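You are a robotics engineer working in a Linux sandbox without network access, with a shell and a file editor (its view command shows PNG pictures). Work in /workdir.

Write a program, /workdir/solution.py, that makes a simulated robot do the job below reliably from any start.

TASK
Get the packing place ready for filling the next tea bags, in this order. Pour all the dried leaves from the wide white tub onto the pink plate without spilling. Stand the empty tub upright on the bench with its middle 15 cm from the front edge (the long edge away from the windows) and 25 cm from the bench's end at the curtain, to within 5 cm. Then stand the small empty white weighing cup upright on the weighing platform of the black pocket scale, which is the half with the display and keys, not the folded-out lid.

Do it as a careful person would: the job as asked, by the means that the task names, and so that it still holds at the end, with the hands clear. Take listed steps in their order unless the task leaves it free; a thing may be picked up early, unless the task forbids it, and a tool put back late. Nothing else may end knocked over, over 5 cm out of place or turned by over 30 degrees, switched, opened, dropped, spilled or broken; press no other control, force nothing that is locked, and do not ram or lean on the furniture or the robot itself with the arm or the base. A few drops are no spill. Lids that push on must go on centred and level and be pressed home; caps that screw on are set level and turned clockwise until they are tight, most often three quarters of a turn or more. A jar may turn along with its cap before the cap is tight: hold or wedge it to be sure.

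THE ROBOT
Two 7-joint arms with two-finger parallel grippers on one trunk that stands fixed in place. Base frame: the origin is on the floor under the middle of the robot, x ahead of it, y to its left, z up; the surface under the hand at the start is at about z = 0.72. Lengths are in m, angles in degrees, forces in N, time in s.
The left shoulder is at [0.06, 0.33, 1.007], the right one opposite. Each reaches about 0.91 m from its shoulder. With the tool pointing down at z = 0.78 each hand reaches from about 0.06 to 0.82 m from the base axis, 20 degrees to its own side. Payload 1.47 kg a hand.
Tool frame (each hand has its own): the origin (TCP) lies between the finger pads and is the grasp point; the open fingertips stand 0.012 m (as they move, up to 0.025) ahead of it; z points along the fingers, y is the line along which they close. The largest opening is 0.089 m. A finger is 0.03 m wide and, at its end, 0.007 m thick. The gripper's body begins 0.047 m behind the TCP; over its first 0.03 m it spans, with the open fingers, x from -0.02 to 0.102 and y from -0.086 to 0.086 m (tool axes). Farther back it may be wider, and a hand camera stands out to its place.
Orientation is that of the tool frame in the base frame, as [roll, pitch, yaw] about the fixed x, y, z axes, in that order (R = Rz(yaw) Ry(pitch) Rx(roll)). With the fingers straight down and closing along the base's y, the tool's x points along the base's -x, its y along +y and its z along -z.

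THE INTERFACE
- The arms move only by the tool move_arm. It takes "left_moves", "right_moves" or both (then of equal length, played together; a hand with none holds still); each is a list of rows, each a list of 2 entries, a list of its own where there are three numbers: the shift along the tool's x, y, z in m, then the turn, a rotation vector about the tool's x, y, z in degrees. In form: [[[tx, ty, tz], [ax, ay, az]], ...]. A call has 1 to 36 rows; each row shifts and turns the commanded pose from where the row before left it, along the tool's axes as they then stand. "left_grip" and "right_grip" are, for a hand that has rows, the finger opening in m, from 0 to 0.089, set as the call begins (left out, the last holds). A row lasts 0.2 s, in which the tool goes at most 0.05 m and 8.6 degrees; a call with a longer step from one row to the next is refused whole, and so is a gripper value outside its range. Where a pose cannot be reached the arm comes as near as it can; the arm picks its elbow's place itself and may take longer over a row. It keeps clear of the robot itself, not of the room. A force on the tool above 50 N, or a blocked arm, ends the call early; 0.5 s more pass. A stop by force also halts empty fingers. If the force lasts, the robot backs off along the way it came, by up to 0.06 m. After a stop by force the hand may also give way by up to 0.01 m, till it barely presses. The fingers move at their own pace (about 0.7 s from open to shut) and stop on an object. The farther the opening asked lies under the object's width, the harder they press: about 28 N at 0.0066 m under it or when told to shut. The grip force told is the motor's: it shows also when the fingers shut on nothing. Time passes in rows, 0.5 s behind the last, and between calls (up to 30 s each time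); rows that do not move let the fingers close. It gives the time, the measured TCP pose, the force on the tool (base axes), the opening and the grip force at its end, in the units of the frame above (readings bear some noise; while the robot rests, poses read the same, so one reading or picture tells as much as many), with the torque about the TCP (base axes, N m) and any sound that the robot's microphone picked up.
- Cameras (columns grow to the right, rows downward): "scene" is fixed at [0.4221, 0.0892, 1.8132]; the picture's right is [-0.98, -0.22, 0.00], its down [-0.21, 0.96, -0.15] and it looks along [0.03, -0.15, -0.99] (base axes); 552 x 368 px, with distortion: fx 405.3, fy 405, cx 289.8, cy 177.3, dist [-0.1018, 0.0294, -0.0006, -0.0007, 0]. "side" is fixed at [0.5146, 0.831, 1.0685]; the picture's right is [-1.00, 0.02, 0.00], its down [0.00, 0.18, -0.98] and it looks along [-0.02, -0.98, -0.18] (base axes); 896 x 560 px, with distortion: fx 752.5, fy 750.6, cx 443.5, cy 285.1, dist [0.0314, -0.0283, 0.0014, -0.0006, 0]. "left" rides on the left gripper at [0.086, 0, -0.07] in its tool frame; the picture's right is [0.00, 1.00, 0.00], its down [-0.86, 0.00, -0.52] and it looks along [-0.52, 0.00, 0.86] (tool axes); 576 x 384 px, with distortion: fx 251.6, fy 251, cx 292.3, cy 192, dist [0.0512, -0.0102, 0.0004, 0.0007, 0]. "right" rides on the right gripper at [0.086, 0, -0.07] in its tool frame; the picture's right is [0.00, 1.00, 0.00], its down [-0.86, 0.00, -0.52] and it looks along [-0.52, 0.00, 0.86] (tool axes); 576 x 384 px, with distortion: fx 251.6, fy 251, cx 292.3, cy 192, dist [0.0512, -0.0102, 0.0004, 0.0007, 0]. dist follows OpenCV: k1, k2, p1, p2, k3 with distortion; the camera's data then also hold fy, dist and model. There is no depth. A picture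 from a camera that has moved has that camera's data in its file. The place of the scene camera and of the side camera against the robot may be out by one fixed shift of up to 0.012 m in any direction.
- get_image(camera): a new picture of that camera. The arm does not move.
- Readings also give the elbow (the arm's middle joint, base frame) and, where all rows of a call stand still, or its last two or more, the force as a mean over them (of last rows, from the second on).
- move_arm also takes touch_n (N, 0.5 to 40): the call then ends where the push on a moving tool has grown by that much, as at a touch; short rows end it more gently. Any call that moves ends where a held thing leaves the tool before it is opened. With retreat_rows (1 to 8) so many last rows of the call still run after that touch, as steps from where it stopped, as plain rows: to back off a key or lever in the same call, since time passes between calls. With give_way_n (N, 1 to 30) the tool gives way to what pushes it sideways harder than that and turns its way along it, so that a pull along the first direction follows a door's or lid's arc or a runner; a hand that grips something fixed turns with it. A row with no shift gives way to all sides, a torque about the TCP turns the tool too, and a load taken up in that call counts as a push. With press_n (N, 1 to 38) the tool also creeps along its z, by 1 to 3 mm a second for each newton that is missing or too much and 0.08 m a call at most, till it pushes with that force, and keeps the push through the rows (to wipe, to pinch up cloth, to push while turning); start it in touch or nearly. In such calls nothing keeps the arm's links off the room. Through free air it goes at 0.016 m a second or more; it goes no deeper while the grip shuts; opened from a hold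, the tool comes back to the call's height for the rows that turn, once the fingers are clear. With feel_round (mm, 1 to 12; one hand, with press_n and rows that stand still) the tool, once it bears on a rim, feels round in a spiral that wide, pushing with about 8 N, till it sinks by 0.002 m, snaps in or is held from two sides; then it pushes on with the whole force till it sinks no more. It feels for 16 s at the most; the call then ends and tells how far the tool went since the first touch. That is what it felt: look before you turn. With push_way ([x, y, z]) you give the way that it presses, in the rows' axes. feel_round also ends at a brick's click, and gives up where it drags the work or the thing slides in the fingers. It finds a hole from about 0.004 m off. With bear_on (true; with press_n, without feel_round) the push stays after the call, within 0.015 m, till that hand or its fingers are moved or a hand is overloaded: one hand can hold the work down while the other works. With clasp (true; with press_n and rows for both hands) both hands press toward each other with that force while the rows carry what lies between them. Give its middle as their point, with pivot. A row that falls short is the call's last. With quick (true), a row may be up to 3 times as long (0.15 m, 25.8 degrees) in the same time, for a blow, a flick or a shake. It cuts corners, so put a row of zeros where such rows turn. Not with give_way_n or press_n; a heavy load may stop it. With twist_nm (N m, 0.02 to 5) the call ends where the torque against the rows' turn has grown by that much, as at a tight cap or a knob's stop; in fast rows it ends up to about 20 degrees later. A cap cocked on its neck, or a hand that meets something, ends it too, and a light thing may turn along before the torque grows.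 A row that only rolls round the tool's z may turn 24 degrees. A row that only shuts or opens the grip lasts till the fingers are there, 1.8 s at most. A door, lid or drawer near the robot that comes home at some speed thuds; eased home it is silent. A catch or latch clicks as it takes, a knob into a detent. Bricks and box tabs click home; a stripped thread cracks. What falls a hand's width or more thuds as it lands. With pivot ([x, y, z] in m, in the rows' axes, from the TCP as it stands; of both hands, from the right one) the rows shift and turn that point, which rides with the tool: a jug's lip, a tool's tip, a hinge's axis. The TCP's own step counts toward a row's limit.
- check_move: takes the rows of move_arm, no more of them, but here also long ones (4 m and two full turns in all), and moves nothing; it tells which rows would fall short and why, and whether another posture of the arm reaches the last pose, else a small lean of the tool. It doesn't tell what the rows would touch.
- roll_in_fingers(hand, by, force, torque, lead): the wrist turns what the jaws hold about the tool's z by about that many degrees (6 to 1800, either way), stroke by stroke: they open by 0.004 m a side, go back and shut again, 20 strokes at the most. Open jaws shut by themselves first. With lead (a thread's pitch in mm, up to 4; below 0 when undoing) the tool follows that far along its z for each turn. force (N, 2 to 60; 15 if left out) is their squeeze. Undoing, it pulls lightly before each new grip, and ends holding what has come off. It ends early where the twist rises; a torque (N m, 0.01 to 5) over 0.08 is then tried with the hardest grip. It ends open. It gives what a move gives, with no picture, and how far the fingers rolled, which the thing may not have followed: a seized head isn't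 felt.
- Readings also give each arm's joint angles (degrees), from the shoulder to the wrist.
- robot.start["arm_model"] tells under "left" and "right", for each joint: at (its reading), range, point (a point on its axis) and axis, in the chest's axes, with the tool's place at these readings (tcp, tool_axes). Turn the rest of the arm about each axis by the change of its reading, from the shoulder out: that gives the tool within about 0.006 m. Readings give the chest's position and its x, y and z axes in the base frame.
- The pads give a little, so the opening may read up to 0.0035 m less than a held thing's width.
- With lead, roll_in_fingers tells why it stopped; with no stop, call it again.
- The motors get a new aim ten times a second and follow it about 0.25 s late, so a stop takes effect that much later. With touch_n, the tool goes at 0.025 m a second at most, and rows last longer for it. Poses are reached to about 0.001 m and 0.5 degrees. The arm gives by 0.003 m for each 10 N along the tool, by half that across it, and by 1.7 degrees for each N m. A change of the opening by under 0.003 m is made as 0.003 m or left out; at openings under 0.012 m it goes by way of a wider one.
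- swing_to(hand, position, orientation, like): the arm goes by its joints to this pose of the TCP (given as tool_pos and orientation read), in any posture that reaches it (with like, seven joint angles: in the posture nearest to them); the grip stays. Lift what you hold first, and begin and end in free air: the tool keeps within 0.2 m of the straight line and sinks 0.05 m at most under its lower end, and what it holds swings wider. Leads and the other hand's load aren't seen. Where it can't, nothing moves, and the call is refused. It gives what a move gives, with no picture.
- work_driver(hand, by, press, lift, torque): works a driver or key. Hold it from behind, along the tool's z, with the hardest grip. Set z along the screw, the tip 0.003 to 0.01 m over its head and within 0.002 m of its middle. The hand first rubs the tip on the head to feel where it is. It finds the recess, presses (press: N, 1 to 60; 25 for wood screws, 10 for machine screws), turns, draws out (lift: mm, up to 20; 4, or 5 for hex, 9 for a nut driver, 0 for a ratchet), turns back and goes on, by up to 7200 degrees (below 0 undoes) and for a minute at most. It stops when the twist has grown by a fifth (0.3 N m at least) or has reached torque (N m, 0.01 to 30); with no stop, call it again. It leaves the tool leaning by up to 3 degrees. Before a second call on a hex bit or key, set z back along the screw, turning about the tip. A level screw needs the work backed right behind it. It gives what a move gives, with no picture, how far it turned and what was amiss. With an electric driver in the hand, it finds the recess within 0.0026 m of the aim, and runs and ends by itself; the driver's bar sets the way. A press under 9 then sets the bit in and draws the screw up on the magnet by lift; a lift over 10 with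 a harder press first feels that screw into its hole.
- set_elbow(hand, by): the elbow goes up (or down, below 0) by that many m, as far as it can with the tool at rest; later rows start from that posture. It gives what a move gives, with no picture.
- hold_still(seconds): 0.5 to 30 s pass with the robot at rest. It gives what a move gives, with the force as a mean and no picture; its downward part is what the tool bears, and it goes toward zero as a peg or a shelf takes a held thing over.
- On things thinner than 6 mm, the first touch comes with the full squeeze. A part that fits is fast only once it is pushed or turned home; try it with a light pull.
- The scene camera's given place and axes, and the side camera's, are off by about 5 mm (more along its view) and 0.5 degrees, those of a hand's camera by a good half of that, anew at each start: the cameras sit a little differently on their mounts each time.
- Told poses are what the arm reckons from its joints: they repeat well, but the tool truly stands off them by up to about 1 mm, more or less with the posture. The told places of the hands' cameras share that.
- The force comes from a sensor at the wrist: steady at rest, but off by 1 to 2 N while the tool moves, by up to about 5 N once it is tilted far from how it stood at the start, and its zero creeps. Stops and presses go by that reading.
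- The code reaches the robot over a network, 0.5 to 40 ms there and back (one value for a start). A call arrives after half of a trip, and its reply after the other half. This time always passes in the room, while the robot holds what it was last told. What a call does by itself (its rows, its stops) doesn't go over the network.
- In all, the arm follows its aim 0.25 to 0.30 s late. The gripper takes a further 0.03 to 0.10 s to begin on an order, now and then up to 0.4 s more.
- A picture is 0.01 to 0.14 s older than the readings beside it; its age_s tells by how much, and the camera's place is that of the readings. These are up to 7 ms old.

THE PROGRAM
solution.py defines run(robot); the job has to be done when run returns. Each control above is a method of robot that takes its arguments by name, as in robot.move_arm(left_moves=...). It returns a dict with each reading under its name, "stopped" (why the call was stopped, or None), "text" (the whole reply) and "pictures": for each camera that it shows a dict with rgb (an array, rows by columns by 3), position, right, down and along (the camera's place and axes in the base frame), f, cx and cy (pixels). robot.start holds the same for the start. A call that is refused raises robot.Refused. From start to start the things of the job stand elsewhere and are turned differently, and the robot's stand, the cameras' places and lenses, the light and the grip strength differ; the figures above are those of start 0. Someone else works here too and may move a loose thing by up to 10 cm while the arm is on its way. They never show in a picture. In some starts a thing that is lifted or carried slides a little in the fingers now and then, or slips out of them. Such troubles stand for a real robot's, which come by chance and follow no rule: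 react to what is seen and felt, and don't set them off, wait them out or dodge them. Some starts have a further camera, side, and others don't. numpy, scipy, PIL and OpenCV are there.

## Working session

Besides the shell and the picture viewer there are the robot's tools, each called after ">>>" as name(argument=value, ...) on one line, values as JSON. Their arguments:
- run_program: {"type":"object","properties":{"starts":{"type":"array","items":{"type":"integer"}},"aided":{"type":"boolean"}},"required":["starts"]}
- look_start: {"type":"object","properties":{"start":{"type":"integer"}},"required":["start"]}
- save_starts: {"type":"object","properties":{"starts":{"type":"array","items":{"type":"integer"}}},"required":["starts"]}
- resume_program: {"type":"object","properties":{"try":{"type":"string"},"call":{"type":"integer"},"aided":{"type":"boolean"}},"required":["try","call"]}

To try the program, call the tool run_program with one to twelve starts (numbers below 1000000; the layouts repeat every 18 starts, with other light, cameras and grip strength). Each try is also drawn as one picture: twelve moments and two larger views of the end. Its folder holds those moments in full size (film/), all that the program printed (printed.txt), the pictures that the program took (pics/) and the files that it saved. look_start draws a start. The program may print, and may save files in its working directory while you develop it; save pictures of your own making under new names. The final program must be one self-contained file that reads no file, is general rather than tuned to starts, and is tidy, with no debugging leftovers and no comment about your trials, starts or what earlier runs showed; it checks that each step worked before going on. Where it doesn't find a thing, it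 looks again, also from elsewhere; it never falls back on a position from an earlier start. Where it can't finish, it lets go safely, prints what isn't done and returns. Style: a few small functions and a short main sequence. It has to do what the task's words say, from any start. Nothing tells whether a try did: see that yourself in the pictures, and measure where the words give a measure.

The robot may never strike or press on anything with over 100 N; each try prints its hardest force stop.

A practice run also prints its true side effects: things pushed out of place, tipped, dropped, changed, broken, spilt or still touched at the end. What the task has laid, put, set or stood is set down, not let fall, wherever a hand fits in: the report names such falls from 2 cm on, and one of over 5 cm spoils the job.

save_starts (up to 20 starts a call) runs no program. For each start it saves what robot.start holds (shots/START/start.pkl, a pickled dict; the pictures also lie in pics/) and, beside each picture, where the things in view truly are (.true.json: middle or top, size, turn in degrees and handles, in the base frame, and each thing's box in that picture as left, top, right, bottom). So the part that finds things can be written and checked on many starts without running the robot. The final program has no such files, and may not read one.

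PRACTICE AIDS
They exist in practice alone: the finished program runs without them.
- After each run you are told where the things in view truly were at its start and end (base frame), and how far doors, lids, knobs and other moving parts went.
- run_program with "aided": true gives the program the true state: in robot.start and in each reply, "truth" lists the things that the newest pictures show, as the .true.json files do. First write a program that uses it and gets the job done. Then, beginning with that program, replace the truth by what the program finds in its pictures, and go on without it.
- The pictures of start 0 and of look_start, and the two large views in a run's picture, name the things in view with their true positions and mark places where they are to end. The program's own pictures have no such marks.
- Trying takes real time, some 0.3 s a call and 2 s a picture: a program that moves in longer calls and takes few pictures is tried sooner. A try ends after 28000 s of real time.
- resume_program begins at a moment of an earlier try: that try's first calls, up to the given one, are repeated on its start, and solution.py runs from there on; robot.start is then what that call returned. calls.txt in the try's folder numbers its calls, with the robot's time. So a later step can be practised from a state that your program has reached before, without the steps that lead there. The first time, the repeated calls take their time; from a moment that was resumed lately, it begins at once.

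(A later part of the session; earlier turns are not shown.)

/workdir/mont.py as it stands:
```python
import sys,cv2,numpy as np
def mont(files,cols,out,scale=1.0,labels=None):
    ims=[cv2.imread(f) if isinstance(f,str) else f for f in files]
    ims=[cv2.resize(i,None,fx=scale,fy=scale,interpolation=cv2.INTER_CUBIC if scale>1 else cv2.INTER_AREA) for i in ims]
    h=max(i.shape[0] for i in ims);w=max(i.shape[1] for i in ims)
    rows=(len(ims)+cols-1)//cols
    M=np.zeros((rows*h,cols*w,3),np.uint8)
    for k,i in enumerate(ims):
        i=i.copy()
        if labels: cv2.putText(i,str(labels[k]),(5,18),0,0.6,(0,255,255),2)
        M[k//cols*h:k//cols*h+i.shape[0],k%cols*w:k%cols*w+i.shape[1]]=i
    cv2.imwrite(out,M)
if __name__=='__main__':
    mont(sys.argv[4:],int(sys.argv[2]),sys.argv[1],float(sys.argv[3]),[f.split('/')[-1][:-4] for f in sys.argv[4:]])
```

>>> run_program(starts=[100,101,102,103,104,105,106,107,108,109,110,111], aided=true)

```text
start 100: the program ran to its end; ended at 95 s after 62 calls; force stops 0; side effects: none; picture: runs/013_start100/film.png
truly, at the start (base frame, m): leaf tub middle [0.404, 0.044, 0.748], turned 17.0 degrees; plastic plate middle [0.815, 0.06, 0.734], turned -90.0 degrees; packing bench top [0.635, -0.26, 0.72], turned -90.0 degrees; weighing cup middle [0.49, -0.243, 0.738], turned -45.0 degrees; scale platform top [0.922, -0.229, 0.74], turned 18.0 degrees
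truly, at the end (base frame, m): leaf tub middle [0.435, 0.142, 0.748], turned 17.0 degrees; plastic plate middle [0.815, 0.06, 0.734], turned -90.0 degrees; packing bench top [0.635, -0.26, 0.72], turned -90.0 degrees; weighing cup middle [0.925, -0.228, 0.758], turned 10.0 degrees; scale platform top [0.922, -0.229, 0.74], turned 18.0 degrees; pocket scale middle [0.924, -0.242, 0.732], turned 18.0 degrees; scale tare key middle [0.95, -0.26, 0.737], slid to -0.0 (shut 0.0, open 0.002); scale power key middle [0.953, -0.27, 0.737], slid to -0.0 (shut 0.0, open 0.002); dried leaf middle [0.872, -0.179, 0.724], turned -60.0 degrees; scale lid middle [0.982, -0.223, 0.739], turned to 180.0 degrees (shut 0.0, open 180.0); empty plastic bag middle [0.938, -0.35, 0.73], its own corners [[0.882, -0.316, 0.728], [0.897, -0.393, 0.729], [0.997, -0.384, 0.732], [0.966, -0.307, 0.73]], 95% lying open; leaf sack middle [0.789, -0.419, 0.908], turned -94.0 degrees; filter bag pack middle [1.009, -0.12, 0.739], turned -85.0 degrees; kraft pouch middle [1.032, -0.206, 0.728], its own corners [[1.09, -0.248, 0.728], [1.093, -0.168, 0.728], [0.978, -0.164, 0.728], [0.975, -0.244, 0.728]], 100% lying open; kraft pouch middle [1.034, -0.206, 0.727], its own corners [[1.093, -0.246, 0.727], [1.093, -0.166, 0.727], [0.978, -0.166, 0.727], [0.978, -0.246, 0.727]], 100% lying open; dried leaf middle [0.968, -0.072, 0.724], turned -125.0 degrees
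truly, parts that move: crimping iron jaw turns from 16 (shut) to 0 (open) degrees: 16 at the start, 16 to 16 on the way, 16 at the end; crimping iron switch slides from 0 (shut) to 7 (open) mm: 7 at the start, 7 to 7 on the way, 7 at the end; scale power key slides from 0 (shut) to 2 (open) mm: -0 at the start, -0 to -0 on the way, -0 at the end; scale lid turns from 0 (shut) to 180 (open) degrees: 180 at the start, 180 to 180 on the way, 180 at the end; scale tare key slides from 0 (shut) to 2 (open) mm: -0 at the start, -0 to -0 on the way, -0 at the end

start 101: the program ran to its end; ended at 79 s after 53 calls; force stops 0; side effects: weigh cup is still touched; picture: runs/013_start101/film.png
truly, at the start (base frame, m): leaf tub middle [0.378, 0.037, 0.748], turned -105.0 degrees; plastic plate middle [0.765, 0.11, 0.734], turned -90.0 degrees; packing bench top [0.585, -0.21, 0.72], turned -90.0 degrees; weighing cup middle [0.304, -0.199, 0.738], turned -138.0 degrees; scale platform top [0.727, -0.07, 0.74], turned -96.0 degrees; unsealed tea bag middle [0.599, 0.113, 0.725], its own corners [[0.621, 0.153, 0.726], [0.567, 0.146, 0.726], [0.577, 0.077, 0.725], [0.631, 0.084, 0.725]], 100% lying open; dried leaf middle [0.574, 0.026, 0.724], turned 45.0 degrees; dried leaf middle [0.586, 0.038, 0.724], turned 8.0 degrees; dried leaf middle [0.651, 0.294, 0.724], turned -15.0 degrees; crimping iron jaw middle [0.601, -0.043, 0.735], turned to 16.0 degrees (shut 16.0, open 0.0); mini crimping iron middle [0.632, -0.062, 0.735], turned 93.0 degrees
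truly, at the end (base frame, m): leaf tub middle [0.385, 0.195, 0.748], turned -105.0 degrees; plastic plate middle [0.765, 0.11, 0.734], turned -90.0 degrees; packing bench top [0.585, -0.21, 0.72], turned -90.0 degrees; weighing cup middle [0.629, -0.021, 0.778], turned -71.0 degrees; scale platform top [0.727, -0.07, 0.74], turned -96.0 degrees; crimping iron jaw middle [0.601, -0.043, 0.735], turned to 16.0 degrees (shut 16.0, open 0.0); mini crimping iron middle [0.632, -0.062, 0.735], turned 93.0 degrees; crimping iron switch middle [0.639, -0.081, 0.747], slid to 0.007 (shut 0.0, open 0.007); scale power key middle [0.676, -0.082, 0.737], slid to -0.0 (shut 0.0, open 0.002); scale tare key middle [0.687, -0.083, 0.737], slid to -0.0 (shut 0.0, open 0.002); dried leaf middle [0.574, 0.026, 0.724], turned 45.0 degrees; dried leaf middle [0.586, 0.038, 0.724], turned 8.0 degrees; pocket scale middle [0.714, -0.067, 0.732], turned -96.0 degrees; scale lid middle [0.708, -0.127, 0.739], turned to 180.0 degrees (shut 0.0, open 180.0); unsealed tea bag middle [0.599, 0.113, 0.725], its own corners [[0.621, 0.153, 0.726], [0.567, 0.146, 0.726], [0.577, 0.077, 0.725], [0.631, 0.084, 0.725]], 100% lying open; plastic spoon middle [0.769, 0.076, 0.73], turned 71.0 degrees
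truly, parts that move: crimping iron jaw turns from 16 (shut) to 0 (open) degrees: 16 at the start, 16 to 16 on the way, 16 at the end; scale power key slides from 0 (shut) to 2 (open) mm: -0 at the start, -0 to -0 on the way, -0 at the end; scale tare key slides from 0 (shut) to 2 (open) mm: -0 at the start, -0 to -0 on the way, -0 at the end; scale lid turns from 0 (shut) to 180 (open) degrees: 180 at the start, 180 to 180 on the way, 180 at the end; crimping iron switch slides from 0 (shut) to 7 (open) mm: 7 at the start, 7 to 7 on the way, 7 at the end
Not done: the held thing slipped

start 102: the program ran to its end; ended at 100 s after 68 calls; force stops 0; side effects: none; picture: runs/013_start102/film.png
truly, at the start (base frame, m): leaf tub middle [0.506, 0.291, 0.748], turned 0.0 degrees; plastic plate middle [0.765, 0.11, 0.734], turned -90.0 degrees; packing bench top [0.585, -0.21, 0.72], turned -90.0 degrees; weighing cup middle [0.533, 0.025, 0.738], turned -86.0 degrees; scale platform top [0.747, -0.108, 0.74], turned -72.0 degrees; crimping iron jaw middle [0.601, -0.043, 0.735], turned to 16.0 degrees (shut 16.0, open 0.0); unsealed tea bag middle [0.599, 0.113, 0.725], its own corners [[0.621, 0.153, 0.726], [0.567, 0.146, 0.726], [0.577, 0.076, 0.725], [0.631, 0.084, 0.725]], 100% lying open; crimping iron switch middle [0.639, -0.081, 0.747], slid to 0.007 (shut 0.0, open 0.007); dried leaf middle [0.574, 0.026, 0.724], turned 45.0 degrees; mini crimping iron middle [0.632, -0.062, 0.735], turned 93.0 degrees; dried leaf middle [0.586, 0.038, 0.724], turned 8.0 degrees
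truly, at the end (base frame, m): leaf tub middle [0.384, 0.203, 0.748], turned -2.0 degrees; plastic plate middle [0.765, 0.11, 0.734], turned -90.0 degrees; weighing cup middle [0.747, -0.109, 0.758], turned -85.0 degrees; scale platform top [0.747, -0.108, 0.74], turned -72.0 degrees; scale tare key middle [0.716, -0.136, 0.737], slid to -0.0 (shut 0.0, open 0.002); pocket scale middle [0.734, -0.11, 0.732], turned -72.0 degrees; scale power key middle [0.706, -0.139, 0.737], slid to -0.0 (shut 0.0, open 0.002); scale lid middle [0.752, -0.168, 0.739], turned to 180.0 degrees (shut 0.0, open 180.0); crimping iron switch middle [0.639, -0.081, 0.747], slid to 0.007 (shut 0.0, open 0.007); mini crimping iron middle [0.632, -0.062, 0.735], turned 93.0 degrees; dried leaf middle [0.822, -0.129, 0.724], turned -60.0 degrees; crimping iron jaw middle [0.601, -0.043, 0.735], turned to 16.0 degrees (shut 16.0, open 0.0); plastic spoon middle [0.769, 0.075, 0.73], turned 72.0 degrees; leaf sack middle [0.727, -0.357, 0.908], turned -90.0 degrees; dried leaf middle [0.574, 0.026, 0.724], turned 45.0 degrees; dried leaf middle [0.918, -0.022, 0.724], turned -125.0 degrees
truly, parts that move: crimping iron jaw turns from 16 (shut) to 0 (open) degrees: 16 at the start, 16 to 16 on the way, 16 at the end; crimping iron switch slides from 0 (shut) to 7 (open) mm: 7 at the start, 7 to 7 on the way, 7 at the end; scale power key slides from 0 (shut) to 2 (open) mm: -0 at the start, -0 to -0 on the way, -0 at the end; scale tare key slides from 0 (shut) to 2 (open) mm: -0 at the start, -0 to -0 on the way, -0 at the end; scale lid turns from 0 (shut) to 180 (open) degrees: 180 at the start, 180 to 180 on the way, 180 at the end

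start 103: the program ran to its end; ended at 92 s after 62 calls; force stops 0; side effects: none; picture: runs/013_start103/film.png
truly, at the start (base frame, m): leaf tub middle [0.469, 0.138, 0.748], turned -12.0 degrees; plastic plate middle [0.865, 0.11, 0.734], turned -90.0 degrees; packing bench top [0.685, -0.21, 0.72], turned -90.0 degrees; weighing cup middle [0.393, -0.103, 0.738], turned -169.0 degrees; scale platform top [0.593, -0.045, 0.737], turned 119.0 degrees; pocket scale middle [0.605, -0.04, 0.728], turned 119.0 degrees; scale lid middle [0.576, 0.013, 0.735], turned to 180.0 degrees (shut 0.0, open 180.0); scale tare key middle [0.618, -0.011, 0.734], slid to -0.0 (shut 0.0, open 0.002); scale power key middle [0.627, -0.006, 0.734], slid to -0.0 (shut 0.0, open 0.002); crimping iron jaw middle [0.701, -0.043, 0.735], turned to 16.0 degrees (shut 16.0, open 0.0); dried leaf middle [0.674, 0.026, 0.724], turned 45.0 degrees; mini crimping iron middle [0.732, -0.062, 0.735], turned 93.0 degrees; dried leaf middle [0.686, 0.038, 0.724], turned 8.0 degrees
truly, at the end (base frame, m): leaf tub middle [0.481, 0.198, 0.748], turned -13.0 degrees; plastic plate middle [0.865, 0.11, 0.734], turned -90.0 degrees; packing bench top [0.685, -0.21, 0.72], turned -90.0 degrees; weighing cup middle [0.591, -0.043, 0.755], turned -160.0 degrees; scale platform top [0.593, -0.045, 0.737], turned 119.0 degrees; scale lid middle [0.576, 0.013, 0.735], turned to 180.0 degrees (shut 0.0, open 180.0); scale tare key middle [0.618, -0.011, 0.734], slid to -0.0 (shut 0.0, open 0.002); pocket scale middle [0.605, -0.04, 0.728], turned 119.0 degrees; scale power key middle [0.627, -0.006, 0.734], slid to -0.0 (shut 0.0, open 0.002); crimping iron jaw middle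 [0.701, -0.043, 0.735], turned to 16.0 degrees (shut 16.0, open 0.0); dried leaf middle [0.674, 0.026, 0.724], turned 45.0 degrees; dried leaf middle [0.686, 0.038, 0.724], turned 8.0 degrees; crimping iron switch middle [0.739, -0.081, 0.747], slid to 0.007 (shut 0.0, open 0.007); mini crimping iron middle [0.732, -0.062, 0.735], turned 93.0 degrees; unsealed tea bag middle [0.699, 0.113, 0.725], its own corners [[0.721, 0.153, 0.726], [0.667, 0.146, 0.726], [0.677, 0.077, 0.725], [0.731, 0.084, 0.725]], 100% lying open; plastic spoon middle [0.869, 0.076, 0.73], turned 71.0 degrees
truly, parts that move: scale lid turns from 0 (shut) to 180 (open) degrees: 180 at the start, 180 to 180 on the way, 180 at the end; scale tare key slides from 0 (shut) to 2 (open) mm: -0 at the start, -0 to -0 on the way, -0 at the end; scale power key slides from 0 (shut) to 2 (open) mm: -0 at the start, -0 to -0 on the way, -0 at the end; crimping iron jaw turns from 16 (shut) to 0 (open) degrees: 16 at the start, 16 to 16 on the way, 16 at the end; crimping iron switch slides from 0 (shut) to 7 (open) mm: 7 at the start, 7 to 7 on the way, 7 at the end

start 104: the program ran to its end; ended at 78 s after 53 calls; force stops 0; side effects: weigh cup is still touched; picture: runs/013_start104/film.png
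truly, at the start (base frame, m): leaf tub middle [0.519, 0.209, 0.748], turned -36.0 degrees; plastic plate middle [0.815, 0.01, 0.734], turned -90.0 degrees; packing bench top [0.635, -0.31, 0.72], turned -90.0 degrees; weighing cup middle [0.493, -0.409, 0.738], turned 13.0 degrees; scale platform top [0.79, -0.208, 0.74], turned -100.0 degrees; crimping iron jaw middle [0.651, -0.143, 0.735], turned to 16.0 degrees (shut 16.0, open 0.0)
truly, at the end (base frame, m): leaf tub middle [0.433, 0.095, 0.748], turned -33.0 degrees; plastic plate middle [0.815, 0.01, 0.734], turned -90.0 degrees; packing bench top [0.635, -0.31, 0.72], turned -90.0 degrees; weighing cup middle [0.694, -0.159, 0.778], turned 51.0 degrees; scale platform top [0.79, -0.208, 0.74], turned -100.0 degrees; mini crimping iron middle [0.682, -0.162, 0.735], turned 93.0 degrees; crimping iron jaw middle [0.651, -0.143, 0.735], turned to 16.0 degrees (shut 16.0, open 0.0); scale power key middle [0.739, -0.215, 0.737], slid to -0.0 (shut 0.0, open 0.002); scale tare key middle [0.75, -0.217, 0.737], slid to -0.0 (shut 0.0, open 0.002); pocket scale middle [0.777, -0.203, 0.732], turned -100.0 degrees; dried leaf middle [0.624, -0.074, 0.724], turned 45.0 degrees; dried leaf middle [0.636, -0.062, 0.724], turned 8.0 degrees; scale lid middle [0.766, -0.263, 0.739], turned to 180.0 degrees (shut 0.0, open 180.0); unsealed tea bag middle [0.649, 0.013, 0.725], its own corners [[0.671, 0.053, 0.726], [0.617, 0.046, 0.726], [0.627, -0.024, 0.725], [0.681, -0.016, 0.725]], 100% lying open; dried leaf middle [0.789, -0.309, 0.724], turned 10.0 degrees; plastic spoon middle [0.819, -0.025, 0.73], turned 71.0 degrees
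truly, parts that move: crimping iron jaw turns from 16 (shut) to 0 (open) degrees: 16 at the start, 16 to 16 on the way, 16 at the end; scale power key slides from 0 (shut) to 2 (open) mm: -0 at the start, -0 to -0 on the way, -0 at the end; scale tare key slides from 0 (shut) to 2 (open) mm: -0 at the start, -0 to -0 on the way, -0 at the end; crimping iron switch slides from 0 (shut) to 7 (open) mm: 7 at the start, 7 to 7 on the way, 7 at the end; scale lid turns from 0 (shut) to 180 (open) degrees: 180 at the start, 180 to 180 on the way, 180 at the end
Not done: the held thing slipped

start 105: the program ran to its end; ended at 98 s after 62 calls; force stops 0; side effects: none; picture: runs/013_start105/film.png
truly, at the start (base frame, m): leaf tub middle [0.368, -0.057, 0.748], turned -132.0 degrees; plastic plate middle [0.765, 0.01, 0.734], turned -90.0 degrees; packing bench top [0.585, -0.31, 0.72], turned -90.0 degrees; weighing cup middle [0.494, -0.432, 0.738], turned -18.0 degrees; scale platform top [0.727, -0.17, 0.74], turned -96.0 degrees; leaf sack middle [0.727, -0.457, 0.908], turned -90.0 degrees; crimping iron jaw middle [0.601, -0.143, 0.735], turned to 16.0 degrees (shut 16.0, open 0.0); mini crimping iron middle [0.632, -0.162, 0.735], turned 93.0 degrees; scale power key middle [0.676, -0.182, 0.737], slid to -0.0 (shut 0.0, open 0.002); scale tare key middle [0.687, -0.183, 0.737], slid to -0.0 (shut 0.0, open 0.002); scale lid middle [0.708, -0.227, 0.739], turned to 180.0 degrees (shut 0.0, open 180.0); dried leaf middle [0.574, -0.074, 0.724], turned 45.0 degrees; dried leaf middle [0.586, -0.062, 0.724], turned 8.0 degrees; pocket scale middle [0.714, -0.167, 0.732], turned -96.0 degrees; unsealed tea bag middle [0.599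, 0.013, 0.725], its own corners [[0.621, 0.053, 0.726], [0.567, 0.046, 0.726], [0.577, -0.024, 0.725], [0.631, -0.016, 0.725]], 100% lying open
truly, at the end (base frame, m): leaf tub middle [0.381, 0.094, 0.748], turned -133.0 degrees; plastic plate middle [0.765, 0.01, 0.734], turned -90.0 degrees; packing bench top [0.585, -0.31, 0.72], turned -90.0 degrees; weighing cup middle [0.728, -0.171, 0.758], turned 20.0 degrees; scale platform top [0.727, -0.17, 0.74], turned -96.0 degrees; scale tare key middle [0.687, -0.183, 0.737], slid to -0.0 (shut 0.0, open 0.002); scale power key middle [0.676, -0.182, 0.737], slid to -0.0 (shut 0.0, open 0.002); crimping iron switch middle [0.639, -0.181, 0.747], slid to 0.007 (shut 0.0, open 0.007); pocket scale middle [0.714, -0.167, 0.732], turned -96.0 degrees; scale lid middle [0.708, -0.227, 0.739], turned to 180.0 degrees (shut 0.0, open 180.0); mini crimping iron middle [0.632, -0.162, 0.735], turned 93.0 degrees; crimping iron jaw middle [0.601, -0.143, 0.735], turned to 16.0 degrees (shut 16.0, open 0.0); dried leaf middle [0.822, -0.229, 0.724], turned -60.0 degrees; dry stalk middle [0.747, -0.291, 0.724], turned -90.0 degrees; dried leaf middle [0.739, -0.309, 0.724], turned 10.0 degrees; dried leaf middle [0.586, -0.062, 0.724], turned 8.0 degrees
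truly, parts that move: crimping iron jaw turns from 16 (shut) to 0 (open) degrees: 16 at the start, 16 to 16 on the way, 16 at the end; scale power key slides from 0 (shut) to 2 (open) mm: -0 at the start, -0 to -0 on the way, -0 at the end; scale tare key slides from 0 (shut) to 2 (open) mm: -0 at the start, -0 to -0 on the way, -0 at the end; scale lid turns from 0 (shut) to 180 (open) degrees: 180 at the start, 180 to 180 on the way, 180 at the end; crimping iron switch slides from 0 (shut) to 7 (open) mm: 7 at the start, 7 to 7 on the way, 7 at the end

start 106: the program ran to its end; ended at 98 s after 68 calls; force stops 0; side effects: none; picture: runs/013_start106/film.png
truly, at the start (base frame, m): leaf tub middle [0.446, 0.123, 0.748], turned 91.0 degrees; plastic plate middle [0.765, 0.11, 0.734], turned -90.0 degrees; packing bench top [0.585, -0.21, 0.72], turned -90.0 degrees; weighing cup middle [0.336, -0.14, 0.738], turned 50.0 degrees; scale platform top [0.754, -0.109, 0.74], turned 88.0 degrees; unsealed tea bag middle [0.599, 0.113, 0.725], its own corners [[0.621, 0.153, 0.726], [0.567, 0.146, 0.726], [0.577, 0.076, 0.725], [0.631, 0.084, 0.725]], 100% lying open; crimping iron jaw middle [0.601, -0.043, 0.735], turned to 16.0 degrees (shut 16.0, open 0.0); crimping iron switch middle [0.639, -0.081, 0.747], slid to 0.007 (shut 0.0, open 0.007)
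truly, at the end (base frame, m): leaf tub middle [0.381, 0.202, 0.748], turned 90.0 degrees; plastic plate middle [0.765, 0.11, 0.734], turned -90.0 degrees; packing bench top [0.585, -0.21, 0.72], turned -90.0 degrees; weighing cup middle [0.753, -0.108, 0.758], turned 120.0 degrees; scale platform top [0.754, -0.109, 0.74], turned 88.0 degrees; pocket scale middle [0.767, -0.111, 0.732], turned 88.0 degrees; scale lid middle [0.769, -0.05, 0.739], turned to 180.0 degrees (shut 0.0, open 180.0); scale tare key middle [0.792, -0.093, 0.737], slid to -0.0 (shut 0.0, open 0.002); scale power key middle [0.803, -0.093, 0.737], slid to -0.0 (shut 0.0, open 0.002); crimping iron switch middle [0.639, -0.081, 0.747], slid to 0.007 (shut 0.0, open 0.007); mini crimping iron middle [0.632, -0.062, 0.735], turned 93.0 degrees; dry stalk middle [0.747, -0.191, 0.724], turned -90.0 degrees; dried leaf middle [0.822, -0.129, 0.724], turned -60.0 degrees; dried leaf middle [0.739, -0.209, 0.724], turned 10.0 degrees; crimping iron jaw middle [0.601, -0.043, 0.735], turned to 16.0 degrees (shut 16.0, open 0.0); plastic spoon middle [0.769, 0.075, 0.73], turned 71.0 degrees
truly, parts that move: crimping iron jaw turns from 16 (shut) to 0 (open) degrees: 16 at the start, 16 to 16 on the way, 16 at the end; crimping iron switch slides from 0 (shut) to 7 (open) mm: 7 at the start, 7 to 7 on the way, 7 at the end; scale lid turns from 0 (shut) to 180 (open) degrees: 180 at the start, 180 to 180 on the way, 180 at the end; scale tare key slides from 0 (shut) to 2 (open) mm: -0 at the start, -0 to -0 on the way, -0 at the end; scale power key slides from 0 (shut) to 2 (open) mm: -0 at the start, -0 to -0 on the way, -0 at the end

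start 107: the program ran to its end; ended at 73 s after 46 calls; force stops 0; side effects: none; picture: runs/013_start107/film.png
truly, at the start (base frame, m): leaf tub middle [0.358, 0.028, 0.748], turned -154.0 degrees; plastic plate middle [0.815, 0.01, 0.734], turned -90.0 degrees; packing bench top [0.635, -0.31, 0.72], turned -90.0 degrees; weighing cup middle [0.546, -0.276, 0.738], turned 50.0 degrees; scale platform top [0.782, -0.186, 0.74], turned -28.0 degrees; unsealed tea bag middle [0.649, 0.013, 0.725], its own corners [[0.671, 0.053, 0.726], [0.617, 0.046, 0.726], [0.627, -0.024, 0.725], [0.681, -0.016, 0.725]], 100% lying open; dried leaf middle [0.695, 0.248, 0.724], turned 15.0 degrees; dried leaf middle [0.636, -0.062, 0.724], turned 8.0 degrees; dried leaf middle [0.624, -0.074, 0.724], turned 45.0 degrees
truly, at the end (base frame, m): leaf tub middle [0.436, 0.102, 0.748], turned -163.0 degrees; plastic plate middle [0.815, 0.01, 0.734], turned -90.0 degrees; packing bench top [0.635, -0.31, 0.72], turned -90.0 degrees; weighing cup middle [0.54, -0.216, 0.738], turned 53.0 degrees; scale platform top [0.782, -0.186, 0.74], turned -28.0 degrees; crimping iron switch middle [0.689, -0.181, 0.747], slid to 0.007 (shut 0.0, open 0.007); crimping iron jaw middle [0.651, -0.143, 0.735], turned to 16.0 degrees (shut 16.0, open 0.0); mini crimping iron middle [0.682, -0.162, 0.735], turned 93.0 degrees; dried leaf middle [0.624, -0.074, 0.724], turned 45.0 degrees; scale power key middle [0.774, -0.237, 0.737], slid to -0.0 (shut 0.0, open 0.002); dried leaf middle [0.636, -0.062, 0.724], turned 8.0 degrees; scale tare key middle [0.779, -0.227, 0.737], slid to -0.0 (shut 0.0, open 0.002); pocket scale middle [0.774, -0.197, 0.732],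 turned -28.0 degrees; scale lid middle [0.828, -0.225, 0.739], turned to 180.0 degrees (shut 0.0, open 180.0); leaf sack middle [0.777, -0.457, 0.908], turned -90.0 degrees; unsealed tea bag middle [0.649, 0.013, 0.725], its own corners [[0.671, 0.053, 0.726], [0.617, 0.046, 0.726], [0.627, -0.024, 0.725], [0.681, -0.016, 0.725]], 100% lying open
truly, parts that move: crimping iron jaw turns from 16 (shut) to 0 (open) degrees: 16 at the start, 16 to 16 on the way, 16 at the end; scale tare key slides from 0 (shut) to 2 (open) mm: -0 at the start, -0 to -0 on the way, -0 at the end; scale power key slides from 0 (shut) to 2 (open) mm: -0 at the start, -0 to -0 on the way, -0 at the end; crimping iron switch slides from 0 (shut) to 7 (open) mm: 7 at the start, 7 to 7 on the way, 7 at the end; scale lid turns from 0 (shut) to 180 (open) degrees: 180 at the start, 180 to 180 on the way, 180 at the end
Not done: the thing to be picked up is not where it was seen

start 108: the program ran to its end; ended at 92 s after 62 calls; force stops 0; side effects: none; picture: runs/013_start108/film.png
truly, at the start (base frame, m): leaf tub middle [0.476, 0.033, 0.748], turned 121.0 degrees; plastic plate middle [0.815, 0.01, 0.734], turned -90.0 degrees; packing bench top [0.635, -0.31, 0.72], turned -90.0 degrees; weighing cup middle [0.355, -0.223, 0.738], turned -98.0 degrees; scale platform top [0.789, -0.178, 0.74], turned 14.0 degrees; crimping iron jaw middle [0.651, -0.143, 0.735], turned to 16.0 degrees (shut 16.0, open 0.0); dried leaf middle [0.624, -0.074, 0.724], turned 45.0 degrees; mini crimping iron middle [0.682, -0.162, 0.735], turned 93.0 degrees; dried leaf middle [0.636, -0.062, 0.724], turned 8.0 degrees; unsealed tea bag middle [0.649, 0.013, 0.725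], its own corners [[0.671, 0.053, 0.726], [0.617, 0.046, 0.726], [0.627, -0.024, 0.725], [0.681, -0.016, 0.725]], 100% lying open
truly, at the end (base frame, m): leaf tub middle [0.435, 0.094, 0.748], turned 116.0 degrees; plastic plate middle [0.815, 0.01, 0.734], turned -90.0 degrees; packing bench top [0.635, -0.31, 0.72], turned -90.0 degrees; weighing cup middle [0.789, -0.177, 0.758], turned -41.0 degrees; scale platform top [0.789, -0.178, 0.74], turned 14.0 degrees; pocket scale middle [0.79, -0.191, 0.732], turned 14.0 degrees; crimping iron switch middle [0.689, -0.181, 0.747], slid to 0.007 (shut 0.0, open 0.007); scale tare key middle [0.814, -0.211, 0.737], slid to -0.0 (shut 0.0, open 0.002); scale power key middle [0.817, -0.221, 0.737], slid to -0.0 (shut 0.0, open 0.002); scale lid middle [0.849, -0.177, 0.739], turned to 180.0 degrees (shut 0.0, open 180.0); mini crimping iron middle [0.682, -0.162, 0.735], turned 93.0 degrees; crimping iron jaw middle [0.651, -0.143, 0.735], turned to 16.0 degrees (shut 16.0, open 0.0); dried leaf middle [0.872, -0.229, 0.724], turned -60.0 degrees; dry stalk middle [0.797, -0.291, 0.724], turned -90.0 degrees; dried leaf middle [0.789, -0.309, 0.724], turned 10.0 degrees; plastic spoon middle [0.819, -0.025, 0.73], turned 71.0 degrees
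truly, parts that move: crimping iron jaw turns from 16 (shut) to 0 (open) degrees: 16 at the start, 16 to 16 on the way, 16 at the end; scale power key slides from 0 (shut) to 2 (open) mm: -0 at the start, -0 to -0 on the way, -0 at the end; scale lid turns from 0 (shut) to 180 (open) degrees: 180 at the start, 180 to 180 on the way, 180 at the end; crimping iron switch slides from 0 (shut) to 7 (open) mm: 7 at the start, 7 to 7 on the way, 7 at the end; scale tare key slides from 0 (shut) to 2 (open) mm: -0 at the start, -0 to -0 on the way, -0 at the end

start 109: the program ran to its end; ended at 97 s after 66 calls; force stops 0; side effects: none; picture: runs/013_start109/film.png
truly, at the start (base frame, m): leaf tub middle [0.302, -0.174, 0.748], turned -25.0 degrees; plastic plate middle [0.765, 0.01, 0.734], turned -90.0 degrees; packing bench top [0.585, -0.31, 0.72], turned -90.0 degrees; weighing cup middle [0.417, -0.399, 0.738], turned -146.0 degrees; scale platform top [0.751, -0.189, 0.74], turned -31.0 degrees; unsealed tea bag middle [0.599, 0.013, 0.725], its own corners [[0.621, 0.053, 0.726], [0.567, 0.046, 0.726], [0.577, -0.024, 0.725], [0.631, -0.016, 0.725]], 100% lying open; dried leaf middle [0.574, -0.074, 0.724], turned 45.0 degrees; dried leaf middle [0.586, -0.062, 0.724], turned 8.0 degrees; crimping iron jaw middle [0.601, -0.143, 0.735], turned to 16.0 degrees (shut 16.0, open 0.0); dried leaf middle [0.652, 0.194, 0.724], turned -15.0 degrees; mini crimping iron middle [0.632, -0.162, 0.735], turned 93.0 degrees; dried leaf middle [0.645, 0.248, 0.724], turned 15.0 degrees; plastic spoon middle [0.769, -0.024, 0.73], turned 71.0 degrees; leaf sack middle [0.727, -0.457, 0.908], turned -90.0 degrees; dried leaf middle [0.721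, 0.254, 0.724], turned -28.0 degrees
truly, at the end (base frame, m): leaf tub middle [0.382, 0.1, 0.748], turned -24.0 degrees; plastic plate middle [0.765, 0.01, 0.734], turned -90.0 degrees; packing bench top [0.585, -0.31, 0.72], turned -90.0 degrees; weighing cup middle [0.751, -0.189, 0.758], turned -71.0 degrees; scale platform top [0.751, -0.189, 0.74], turned -31.0 degrees; pocket scale middle [0.742, -0.2, 0.732], turned -31.0 degrees; scale tare key middle [0.746, -0.23, 0.737], slid to -0.0 (shut 0.0, open 0.002); scale power key middle [0.74, -0.24, 0.737], slid to -0.0 (shut 0.0, open 0.002); crimping iron switch middle [0.639, -0.181, 0.747], slid to 0.007 (shut 0.0, open 0.007); scale lid middle [0.794, -0.231, 0.739], turned to 180.0 degrees (shut 0.0, open 180.0); mini crimping iron middle [0.632, -0.162, 0.735], turned 93.0 degrees; dry stalk middle [0.747, -0.291, 0.724], turned -90.0 degrees; crimping iron jaw middle [0.601, -0.143, 0.735], turned to 16.0 degrees (shut 16.0, open 0.0); dried leaf middle [0.739, -0.309, 0.724], turned 10.0 degrees; plastic spoon middle [0.769, -0.025, 0.73], turned 71.0 degrees; dried leaf middle [0.586, -0.062, 0.724], turned 8.0 degrees
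truly, parts that move: crimping iron jaw turns from 16 (shut) to 0 (open) degrees: 16 at the start, 16 to 16 on the way, 16 at the end; crimping iron switch slides from 0 (shut) to 7 (open) mm: 7 at the start, 7 to 7 on the way, 7 at the end; scale power key slides from 0 (shut) to 2 (open) mm: -0 at the start, -0 to -0 on the way, -0 at the end; scale tare key slides from 0 (shut) to 2 (open) mm: -0 at the start, -0 to -0 on the way, -0 at the end; scale lid turns from 0 (shut) to 180 (open) degrees: 180 at the start, 180 to 180 on the way, 180 at the end

start 110: the program ran to its end; ended at 95 s after 62 calls; force stops 0; side effects: none; picture: runs/013_start110/film.png
truly, at the start (base frame, m): leaf tub middle [0.466, 0.257, 0.748], turned 96.0 degrees; plastic plate middle [0.765, 0.06, 0.734], turned -90.0 degrees; packing bench top [0.585, -0.26, 0.72], turned -90.0 degrees; weighing cup middle [0.406, -0.251, 0.738], turned 138.0 degrees; scale platform top [0.849, -0.224, 0.74], turned -99.0 degrees; unsealed tea bag middle [0.599, 0.063, 0.725], its own corners [[0.621, 0.103, 0.726], [0.567, 0.096, 0.726], [0.577, 0.026, 0.725], [0.631, 0.034, 0.725]], 100% lying open; crimping iron jaw middle [0.601, -0.093, 0.735], turned to 16.0 degrees (shut 16.0, open 0.0); leaf sack middle [0.727, -0.407, 0.908], turned -90.0 degrees; mini crimping iron middle [0.632, -0.112, 0.735], turned 93.0 degrees; dried leaf middle [0.586, -0.012, 0.724], turned 8.0 degrees; dried leaf middle [0.574, -0.024, 0.724], turned 45.0 degrees
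truly, at the end (base frame, m): leaf tub middle [0.384, 0.145, 0.748], turned 95.0 degrees; plastic plate middle [0.765, 0.06, 0.734], turned -90.0 degrees; packing bench top [0.585, -0.26, 0.72], turned -90.0 degrees; weighing cup middle [0.85, -0.224, 0.758], turned -171.0 degrees; scale platform top [0.849, -0.224, 0.74], turned -99.0 degrees; scale tare key middle [0.809, -0.235, 0.737], slid to -0.0 (shut 0.0, open 0.002); scale power key middle [0.798, -0.234, 0.737], slid to -0.0 (shut 0.0, open 0.002); pocket scale middle [0.836, -0.22, 0.732], turned -99.0 degrees; scale lid middle [0.827, -0.28, 0.739], turned to 180.0 degrees (shut 0.0, open 180.0); dried leaf middle [0.822, -0.179, 0.724], turned -60.0 degrees; dry stalk middle [0.747, -0.241, 0.724], turned -90.0 degrees; dried leaf middle [0.739, -0.259, 0.724], turned 10.0 degrees; filter bag pack middle [0.959, -0.12, 0.739], turned -85.0 degrees; empty plastic bag middle [0.888, -0.35, 0.73], its own corners [[0.832, -0.316, 0.728], [0.847, -0.393, 0.729], [0.947, -0.384, 0.732], [0.916, -0.307, 0.729]], 95% lying open; leaf sack middle [0.727, -0.407, 0.908], turned -90.0 degrees; kraft pouch middle [0.982, -0.206, 0.728], its own corners [[1.04, -0.248, 0.728], [1.043, -0.168, 0.728], [0.928, -0.164, 0.728], [0.925, -0.244, 0.728]], 100% lying open
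truly, parts that move: crimping iron jaw turns from 16 (shut) to 0 (open) degrees: 16 at the start, 16 to 16 on the way, 16 at the end; crimping iron switch slides from 0 (shut) to 7 (open) mm: 7 at the start, 7 to 7 on the way, 7 at the end; scale power key slides from 0 (shut) to 2 (open) mm: -0 at the start, -0 to -0 on the way, -0 at the end; scale tare key slides from 0 (shut) to 2 (open) mm: -0 at the start, -0 to -0 on the way, -0 at the end; scale lid turns from 0 (shut) to 180 (open) degrees: 180 at the start, 180 to 180 on the way, 180 at the end

start 111: the program ran to its end; ended at 98 s after 66 calls; force stops 0; side effects: none; picture: runs/013_start111/film.png
truly, at the start (base frame, m): leaf tub middle [0.339, 0.178, 0.748], turned -26.0 degrees; plastic plate middle [0.765, 0.06, 0.734], turned -90.0 degrees; packing bench top [0.585, -0.26, 0.72], turned -90.0 degrees; weighing cup middle [0.317, -0.224, 0.738], turned 68.0 degrees; scale platform top [0.493, -0.12, 0.737], turned 69.0 degrees; pocket scale middle [0.505, -0.127, 0.728], turned 69.0 degrees; scale tare key middle [0.534, -0.118, 0.734], slid to -0.0 (shut 0.0, open 0.002); scale lid middle [0.527, -0.07, 0.735], turned to 180.0 degrees (shut 0.0, open 180.0); scale power key middle [0.545, -0.122, 0.734], slid to -0.0 (shut 0.0, open 0.002); crimping iron jaw middle [0.601, -0.093, 0.735], turned to 16.0 degrees (shut 16.0, open 0.0); dried leaf middle [0.574, -0.024, 0.724], turned 45.0 degrees; mini crimping iron middle [0.632, -0.112, 0.735], turned 93.0 degrees; dried leaf middle [0.586, -0.012, 0.724], turned 8.0 degrees; unsealed tea bag middle [0.599, 0.063, 0.725], its own corners [[0.621, 0.103, 0.726], [0.567, 0.096, 0.726], [0.577, 0.026, 0.725],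 [0.631, 0.034, 0.725]], 100% lying open; leaf sack middle [0.727, -0.407, 0.908], turned -90.0 degrees
truly, at the end (base frame, m): leaf tub middle [0.38, 0.153, 0.748], turned -31.0 degrees; plastic plate middle [0.765, 0.06, 0.734], turned -90.0 degrees; packing bench top [0.585, -0.26, 0.72], turned -90.0 degrees; weighing cup middle [0.492, -0.12, 0.755], turned 139.0 degrees; scale platform top [0.493, -0.12, 0.737], turned 69.0 degrees; pocket scale middle [0.505, -0.127, 0.728], turned 69.0 degrees; scale lid middle [0.527, -0.07, 0.735], turned to 180.0 degrees (shut 0.0, open 180.0); scale tare key middle [0.534, -0.118, 0.734], slid to -0.0 (shut 0.0, open 0.002); scale power key middle [0.545, -0.122, 0.734], slid to -0.0 (shut 0.0, open 0.002); crimping iron jaw middle [0.601, -0.093, 0.735], turned to 16.0 degrees (shut 16.0, open 0.0); dried leaf middle [0.574, -0.024, 0.724], turned 45.0 degrees; crimping iron switch middle [0.639, -0.131, 0.747], slid to 0.007 (shut 0.0, open 0.007); dried leaf middle [0.586, -0.012, 0.724], turned 8.0 degrees; mini crimping iron middle [0.632, -0.112, 0.735], turned 93.0 degrees; unsealed tea bag middle [0.599, 0.063, 0.725], its own corners [[0.621, 0.103, 0.726], [0.567, 0.096, 0.726], [0.577, 0.026, 0.725], [0.631, 0.034, 0.725]], 100% lying open; plastic spoon middle [0.769, 0.025, 0.73], turned 71.0 degrees
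truly, parts that move: scale tare key slides from 0 (shut) to 2 (open) mm: -0 at the start, -0 to -0 on the way, -0 at the end; scale lid turns from 0 (shut) to 180 (open) degrees: 180 at the start, 180 to 180 on the way, 180 at the end; scale power key slides from 0 (shut) to 2 (open) mm: -0 at the start, -0 to -0 on the way, -0 at the end; crimping iron jaw turns from 16 (shut) to 0 (open) degrees: 16 at the start, 16 to 16 on the way, 16 at the end; crimping iron switch slides from 0 (shut) to 7 (open) mm: 7 at the start, 7 to 7 on the way, 7 at the end
```

```bash
cd /workdir && python3 rep.py 013; for s in 102 106 107 109 111; do echo == $s; grep -E "TRUE|close_in>look|TROUBLE" runs/013_start$s/out.txt | grep -v "see_held" | cut -c1-80 | tail -n +5 | tr -s ' ' | sed 's/close_in>look//; s/ yaw.*tilt//' | tr '\n' ';' | cut -c1-900; echo; done; tail -22 runs/013_start100/out.txt | grep -v fit | cut -c1-150; python3 - <<'EOF'
import pickle,cv2
from mont import mont
ims=[];lab=[]
for s,ks in((101,(-1,)),(104,(-1,)),(107,(-3,-2,-1)),(100,(-3,))):
    L=pickle.load(open(f'runs/013_start{s}/log.pkl','rb'))
    for k in ks: ims.append(L[k]['pic']['rgb'][:,:,::-1]);lab.append('%d %s'%(s,['%.2f'%f[2] for f in L[k]['fits']][:1]))
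mont(ims,3,'v/a.png',0.9,lab)
EOF
```

```text
013_start100 L10 tub[ 5 -8] cup[ 3  1 18] slide 5 slide 1 CO0.97 CU0.99 CUh0.95 PL0.81 SC0.87 TU0.98 TUh0.96 t93
013_start101 L11 tub[ 5 -5] cup[-98  49  38] slide 0 slide 0 CO0.95 CU0.98 CUh0.59 PL0.92 SC0.88 TU0.99 TUh0.88 t78
         TROUBLE stand_cup>see_held ('the held thing slipped',)
013_start102 L12 tub[4 3] cup[ 0 -1 18] slide 0 slide 0 CO0.97 CU0.98 CUh0.81 PL0.50 SC0.90 TU0.94 TUh0.92 t98
013_start103 L13 tub[ 1 -2] cup[-2  2 18] slide 0 slide 1 CO0.98 CU0.99 CUh0.93 PL0.76 SC0.86 TU0.98 TUh0.87 t90
013_start104 L14 tub[ 3 -5] cup[-96  49  38] slide 0 slide 0 CO0.83 CU0.98 CUh0.26 PL0.88 SC0.87 TU0.98 TUh0.90 t78
         TROUBLE stand_cup>see_held ('the held thing slipped',)
013_start105 L15 tub[ 1 -6] cup[ 1 -1 18] slide 1 slide 0 CO0.86 CU0.98 CUh0.76 PL0.82 SC0.89 TU1.00 TUh0.89 t96
013_start106 L16 tub[1 2] cup[-1  1 18] slide 1 slide 0 CO0.97 CU0.98 CUh0.68 PL0.74 SC0.88 TU1.00 TUh0.89 t96
013_start107 L17 tub[6 2] cup[-242  -30   -2] slide 14 CO0.84 CU0.61 PL0.61 SC0.88 TU0.96 TUh0.91 t73
         TROUBLE pick_cup>close_in ('the thing to be picked up is not where it was seen',)
013_start108 L0 tub[ 5 -6] cup[ 0  1 18] slide 1 slide 1 CO0.83 CU0.99 CUh0.79 PL0.89 SC0.88 TU0.99 TUh0.87 t90
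013_start109 L1 tub[2 0] cup[ 0  0 18] slide 1 slide 1 CO0.85 CU0.99 CUh0.70 PL0.90 SC0.89 TU0.98 TUh0.92 t95
013_start110 L2 tub[ 4 -5] cup[ 1  0 18] slide 1 slide 1 CO0.99 CU0.97 CUh0.73 PL0.84 SC0.86 TU1.00 TUh0.96 t93
013_start111 L3 tub[0 3] cup[-1  0 18] slide 3 slide 1 CO0.95 CU0.99 CUh0.92 PL0.53 SC0.83 TU0.92 TUh0.94 t96
== 102
17 pick_tub> pic#6;19 pick_tub> pic#7;21 pick_tub> pic#8; TRUE tub [0.509 0.29 0.793] 1; TRUE tub [0.601 0.11 0.815] 20; TRUE tub [0.601 0.109 0.815] 21; TRUE tub [0.384 0.203 0.748] 0;50 pick_cup> pic#15;52 pick_cup> pic#16;54 pick_cup> pic#17; TRUE cup [0.534 0.027 0.778] 0; TRUE cup [ 0.649 -0.06 0.778] 0; TRUE cup [ 0.693 -0.081 0.778] 0; TRUE cup [ 0.747 -0.109 0.758] 0;

== 106
11 pick_tub> pic#3;13 pick_tub> pic#4;15 pick_tub> pic#5; TRUE tub [0.449 0.123 0.793] 1; TRUE tub [0.592 0.119 0.814] 20; TRUE tub [0.593 0.119 0.815] 21; TRUE tub [0.381 0.202 0.748] 0;44 pick_cup> pic#12;46 pick_cup> pic#13; TRUE cup [ 0.332 -0.199 0.738] 0;48 pick_cup> pic#14; TRUE cup [ 0.33 -0.229 0.738] 0;50 pick_cup> pic#15;52 pick_cup> pic#16;54 pick_cup> pic#17; TRUE cup [ 0.328 -0.229 0.778] 0; TRUE cup [ 0.657 -0.063 0.778] 1; TRUE cup [ 0.699 -0.083 0.778] 1; TRUE cup [ 0.753 -0.108 0.758] 0;

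== 107
11 pick_tub> pic#3;13 pick_tub> pic#4;15 pick_tub> pic#5; TRUE tub [0.365 0.028 0.794] 1; TRUE tub [0.649 0.041 0.814] 20; TRUE tub [0.65 0.043 0.828] 18; TRUE tub [0.436 0.102 0.748] 0;44 pick_cup> pic#12;46 pick_cup> pic#13; TRUE cup [ 0.54 -0.216 0.738] 0; TROUBLE pick_cup>close_in ('the thing to be picked up is not where it was see;

== 109
11 pick_tub> pic#3;13 pick_tub> pic#4;15 pick_tub> pic#5; TRUE tub [ 0.301 -0.173 0.793] 0; TRUE tub [0.601 0.046 0.815] 21; TRUE tub [0.382 0.1 0.748] 0;44 pick_cup> pic#12;46 pick_cup> pic#13; TRUE cup [ 0.424 -0.459 0.738] 0;48 pick_cup> pic#14;50 pick_cup> pic#15;52 pick_cup> pic#16; TRUE cup [ 0.425 -0.459 0.777] 0; TRUE cup [ 0.654 -0.142 0.78 ] 1; TRUE cup [ 0.697 -0.162 0.778] 0; TRUE cup [ 0.751 -0.189 0.758] 0;

== 111
15 pick_tub> pic#5;17 pick_tub> pic#6;19 pick_tub> pic#7; TRUE tub [0.343 0.176 0.793] 1; TRUE tub [0.594 0.08 0.813] 20; TRUE tub [0.594 0.083 0.817] 19; TRUE tub [0.38 0.153 0.748] 0;48 pick_cup> pic#14;50 pick_cup> pic#15;52 pick_cup> pic#16; TRUE cup [ 0.318 -0.225 0.778] 0; TRUE cup [ 0.394 -0.071 0.778] 0; TRUE cup [ 0.439 -0.092 0.779] 0; TRUE cup [ 0.492 -0.12 0.755] 0;

54 stand_cup>go t83.3 r p[0.8703, -0.1992, 0.7908] q[27, 70, -27, 59, -48, 20, 92] F[0.0, -0.4, 0.4] w0.0556 g3.5  
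55 stand_cup>see_held>look pic#17
      TRUE cup [ 0.872 -0.2    0.778] yaw -14.0 tilt 2
56 stand_cup>go t86.9 r p[0.9231, -0.2276, 0.7903] q[4, 82, 3, 38, -44, 7, 44] F[-0.2, 0.0, 0.4] w0.0556 g3.2  
57 stand_cup>set_down>go t87.9 r p[0.9237, -0.2279, 0.7824] q[4, 84, 2, 36, -44, 6, 45] F[-0.3, -0.1, 0.3] w0.0556 g3.9  
58 stand_cup>set_down>go t90.0 r p[0.9236, -0.2272, 0.7706] q[4, 88, 3, 32, -42, 8, 42] F[0.2, 0.1, 1.2] w0.0556 g3.2 stopped in row 8 (right hand): t
59 stand_cup>set_down>grip t91.0 r p[0.9234, -0.2273, 0.771] q[4, 87, 3, 32, -43, 7, 43] F[0.1, -0.3, 0.4] w0.078 g0.0  
60 stand_cup>set_down>go t93.4 r p[0.8892, -0.2275, 0.833] q[9, 65, -11, 63, -49, -3, 60] F[0.3, -0.1, -0.1] w0.078 g0.0  
61 stand_cup>look pic#18
      TRUE cup [ 0.925 -0.228  0.758] yaw 10.0 tilt 0
62 rise>go t94.9 r p[0.89, -0.2275, 0.8903] q[6, 58, -3, 66, -48, 2, 53] F[-0.1, 0.0, 0.5] w0.078 g0.1  
```

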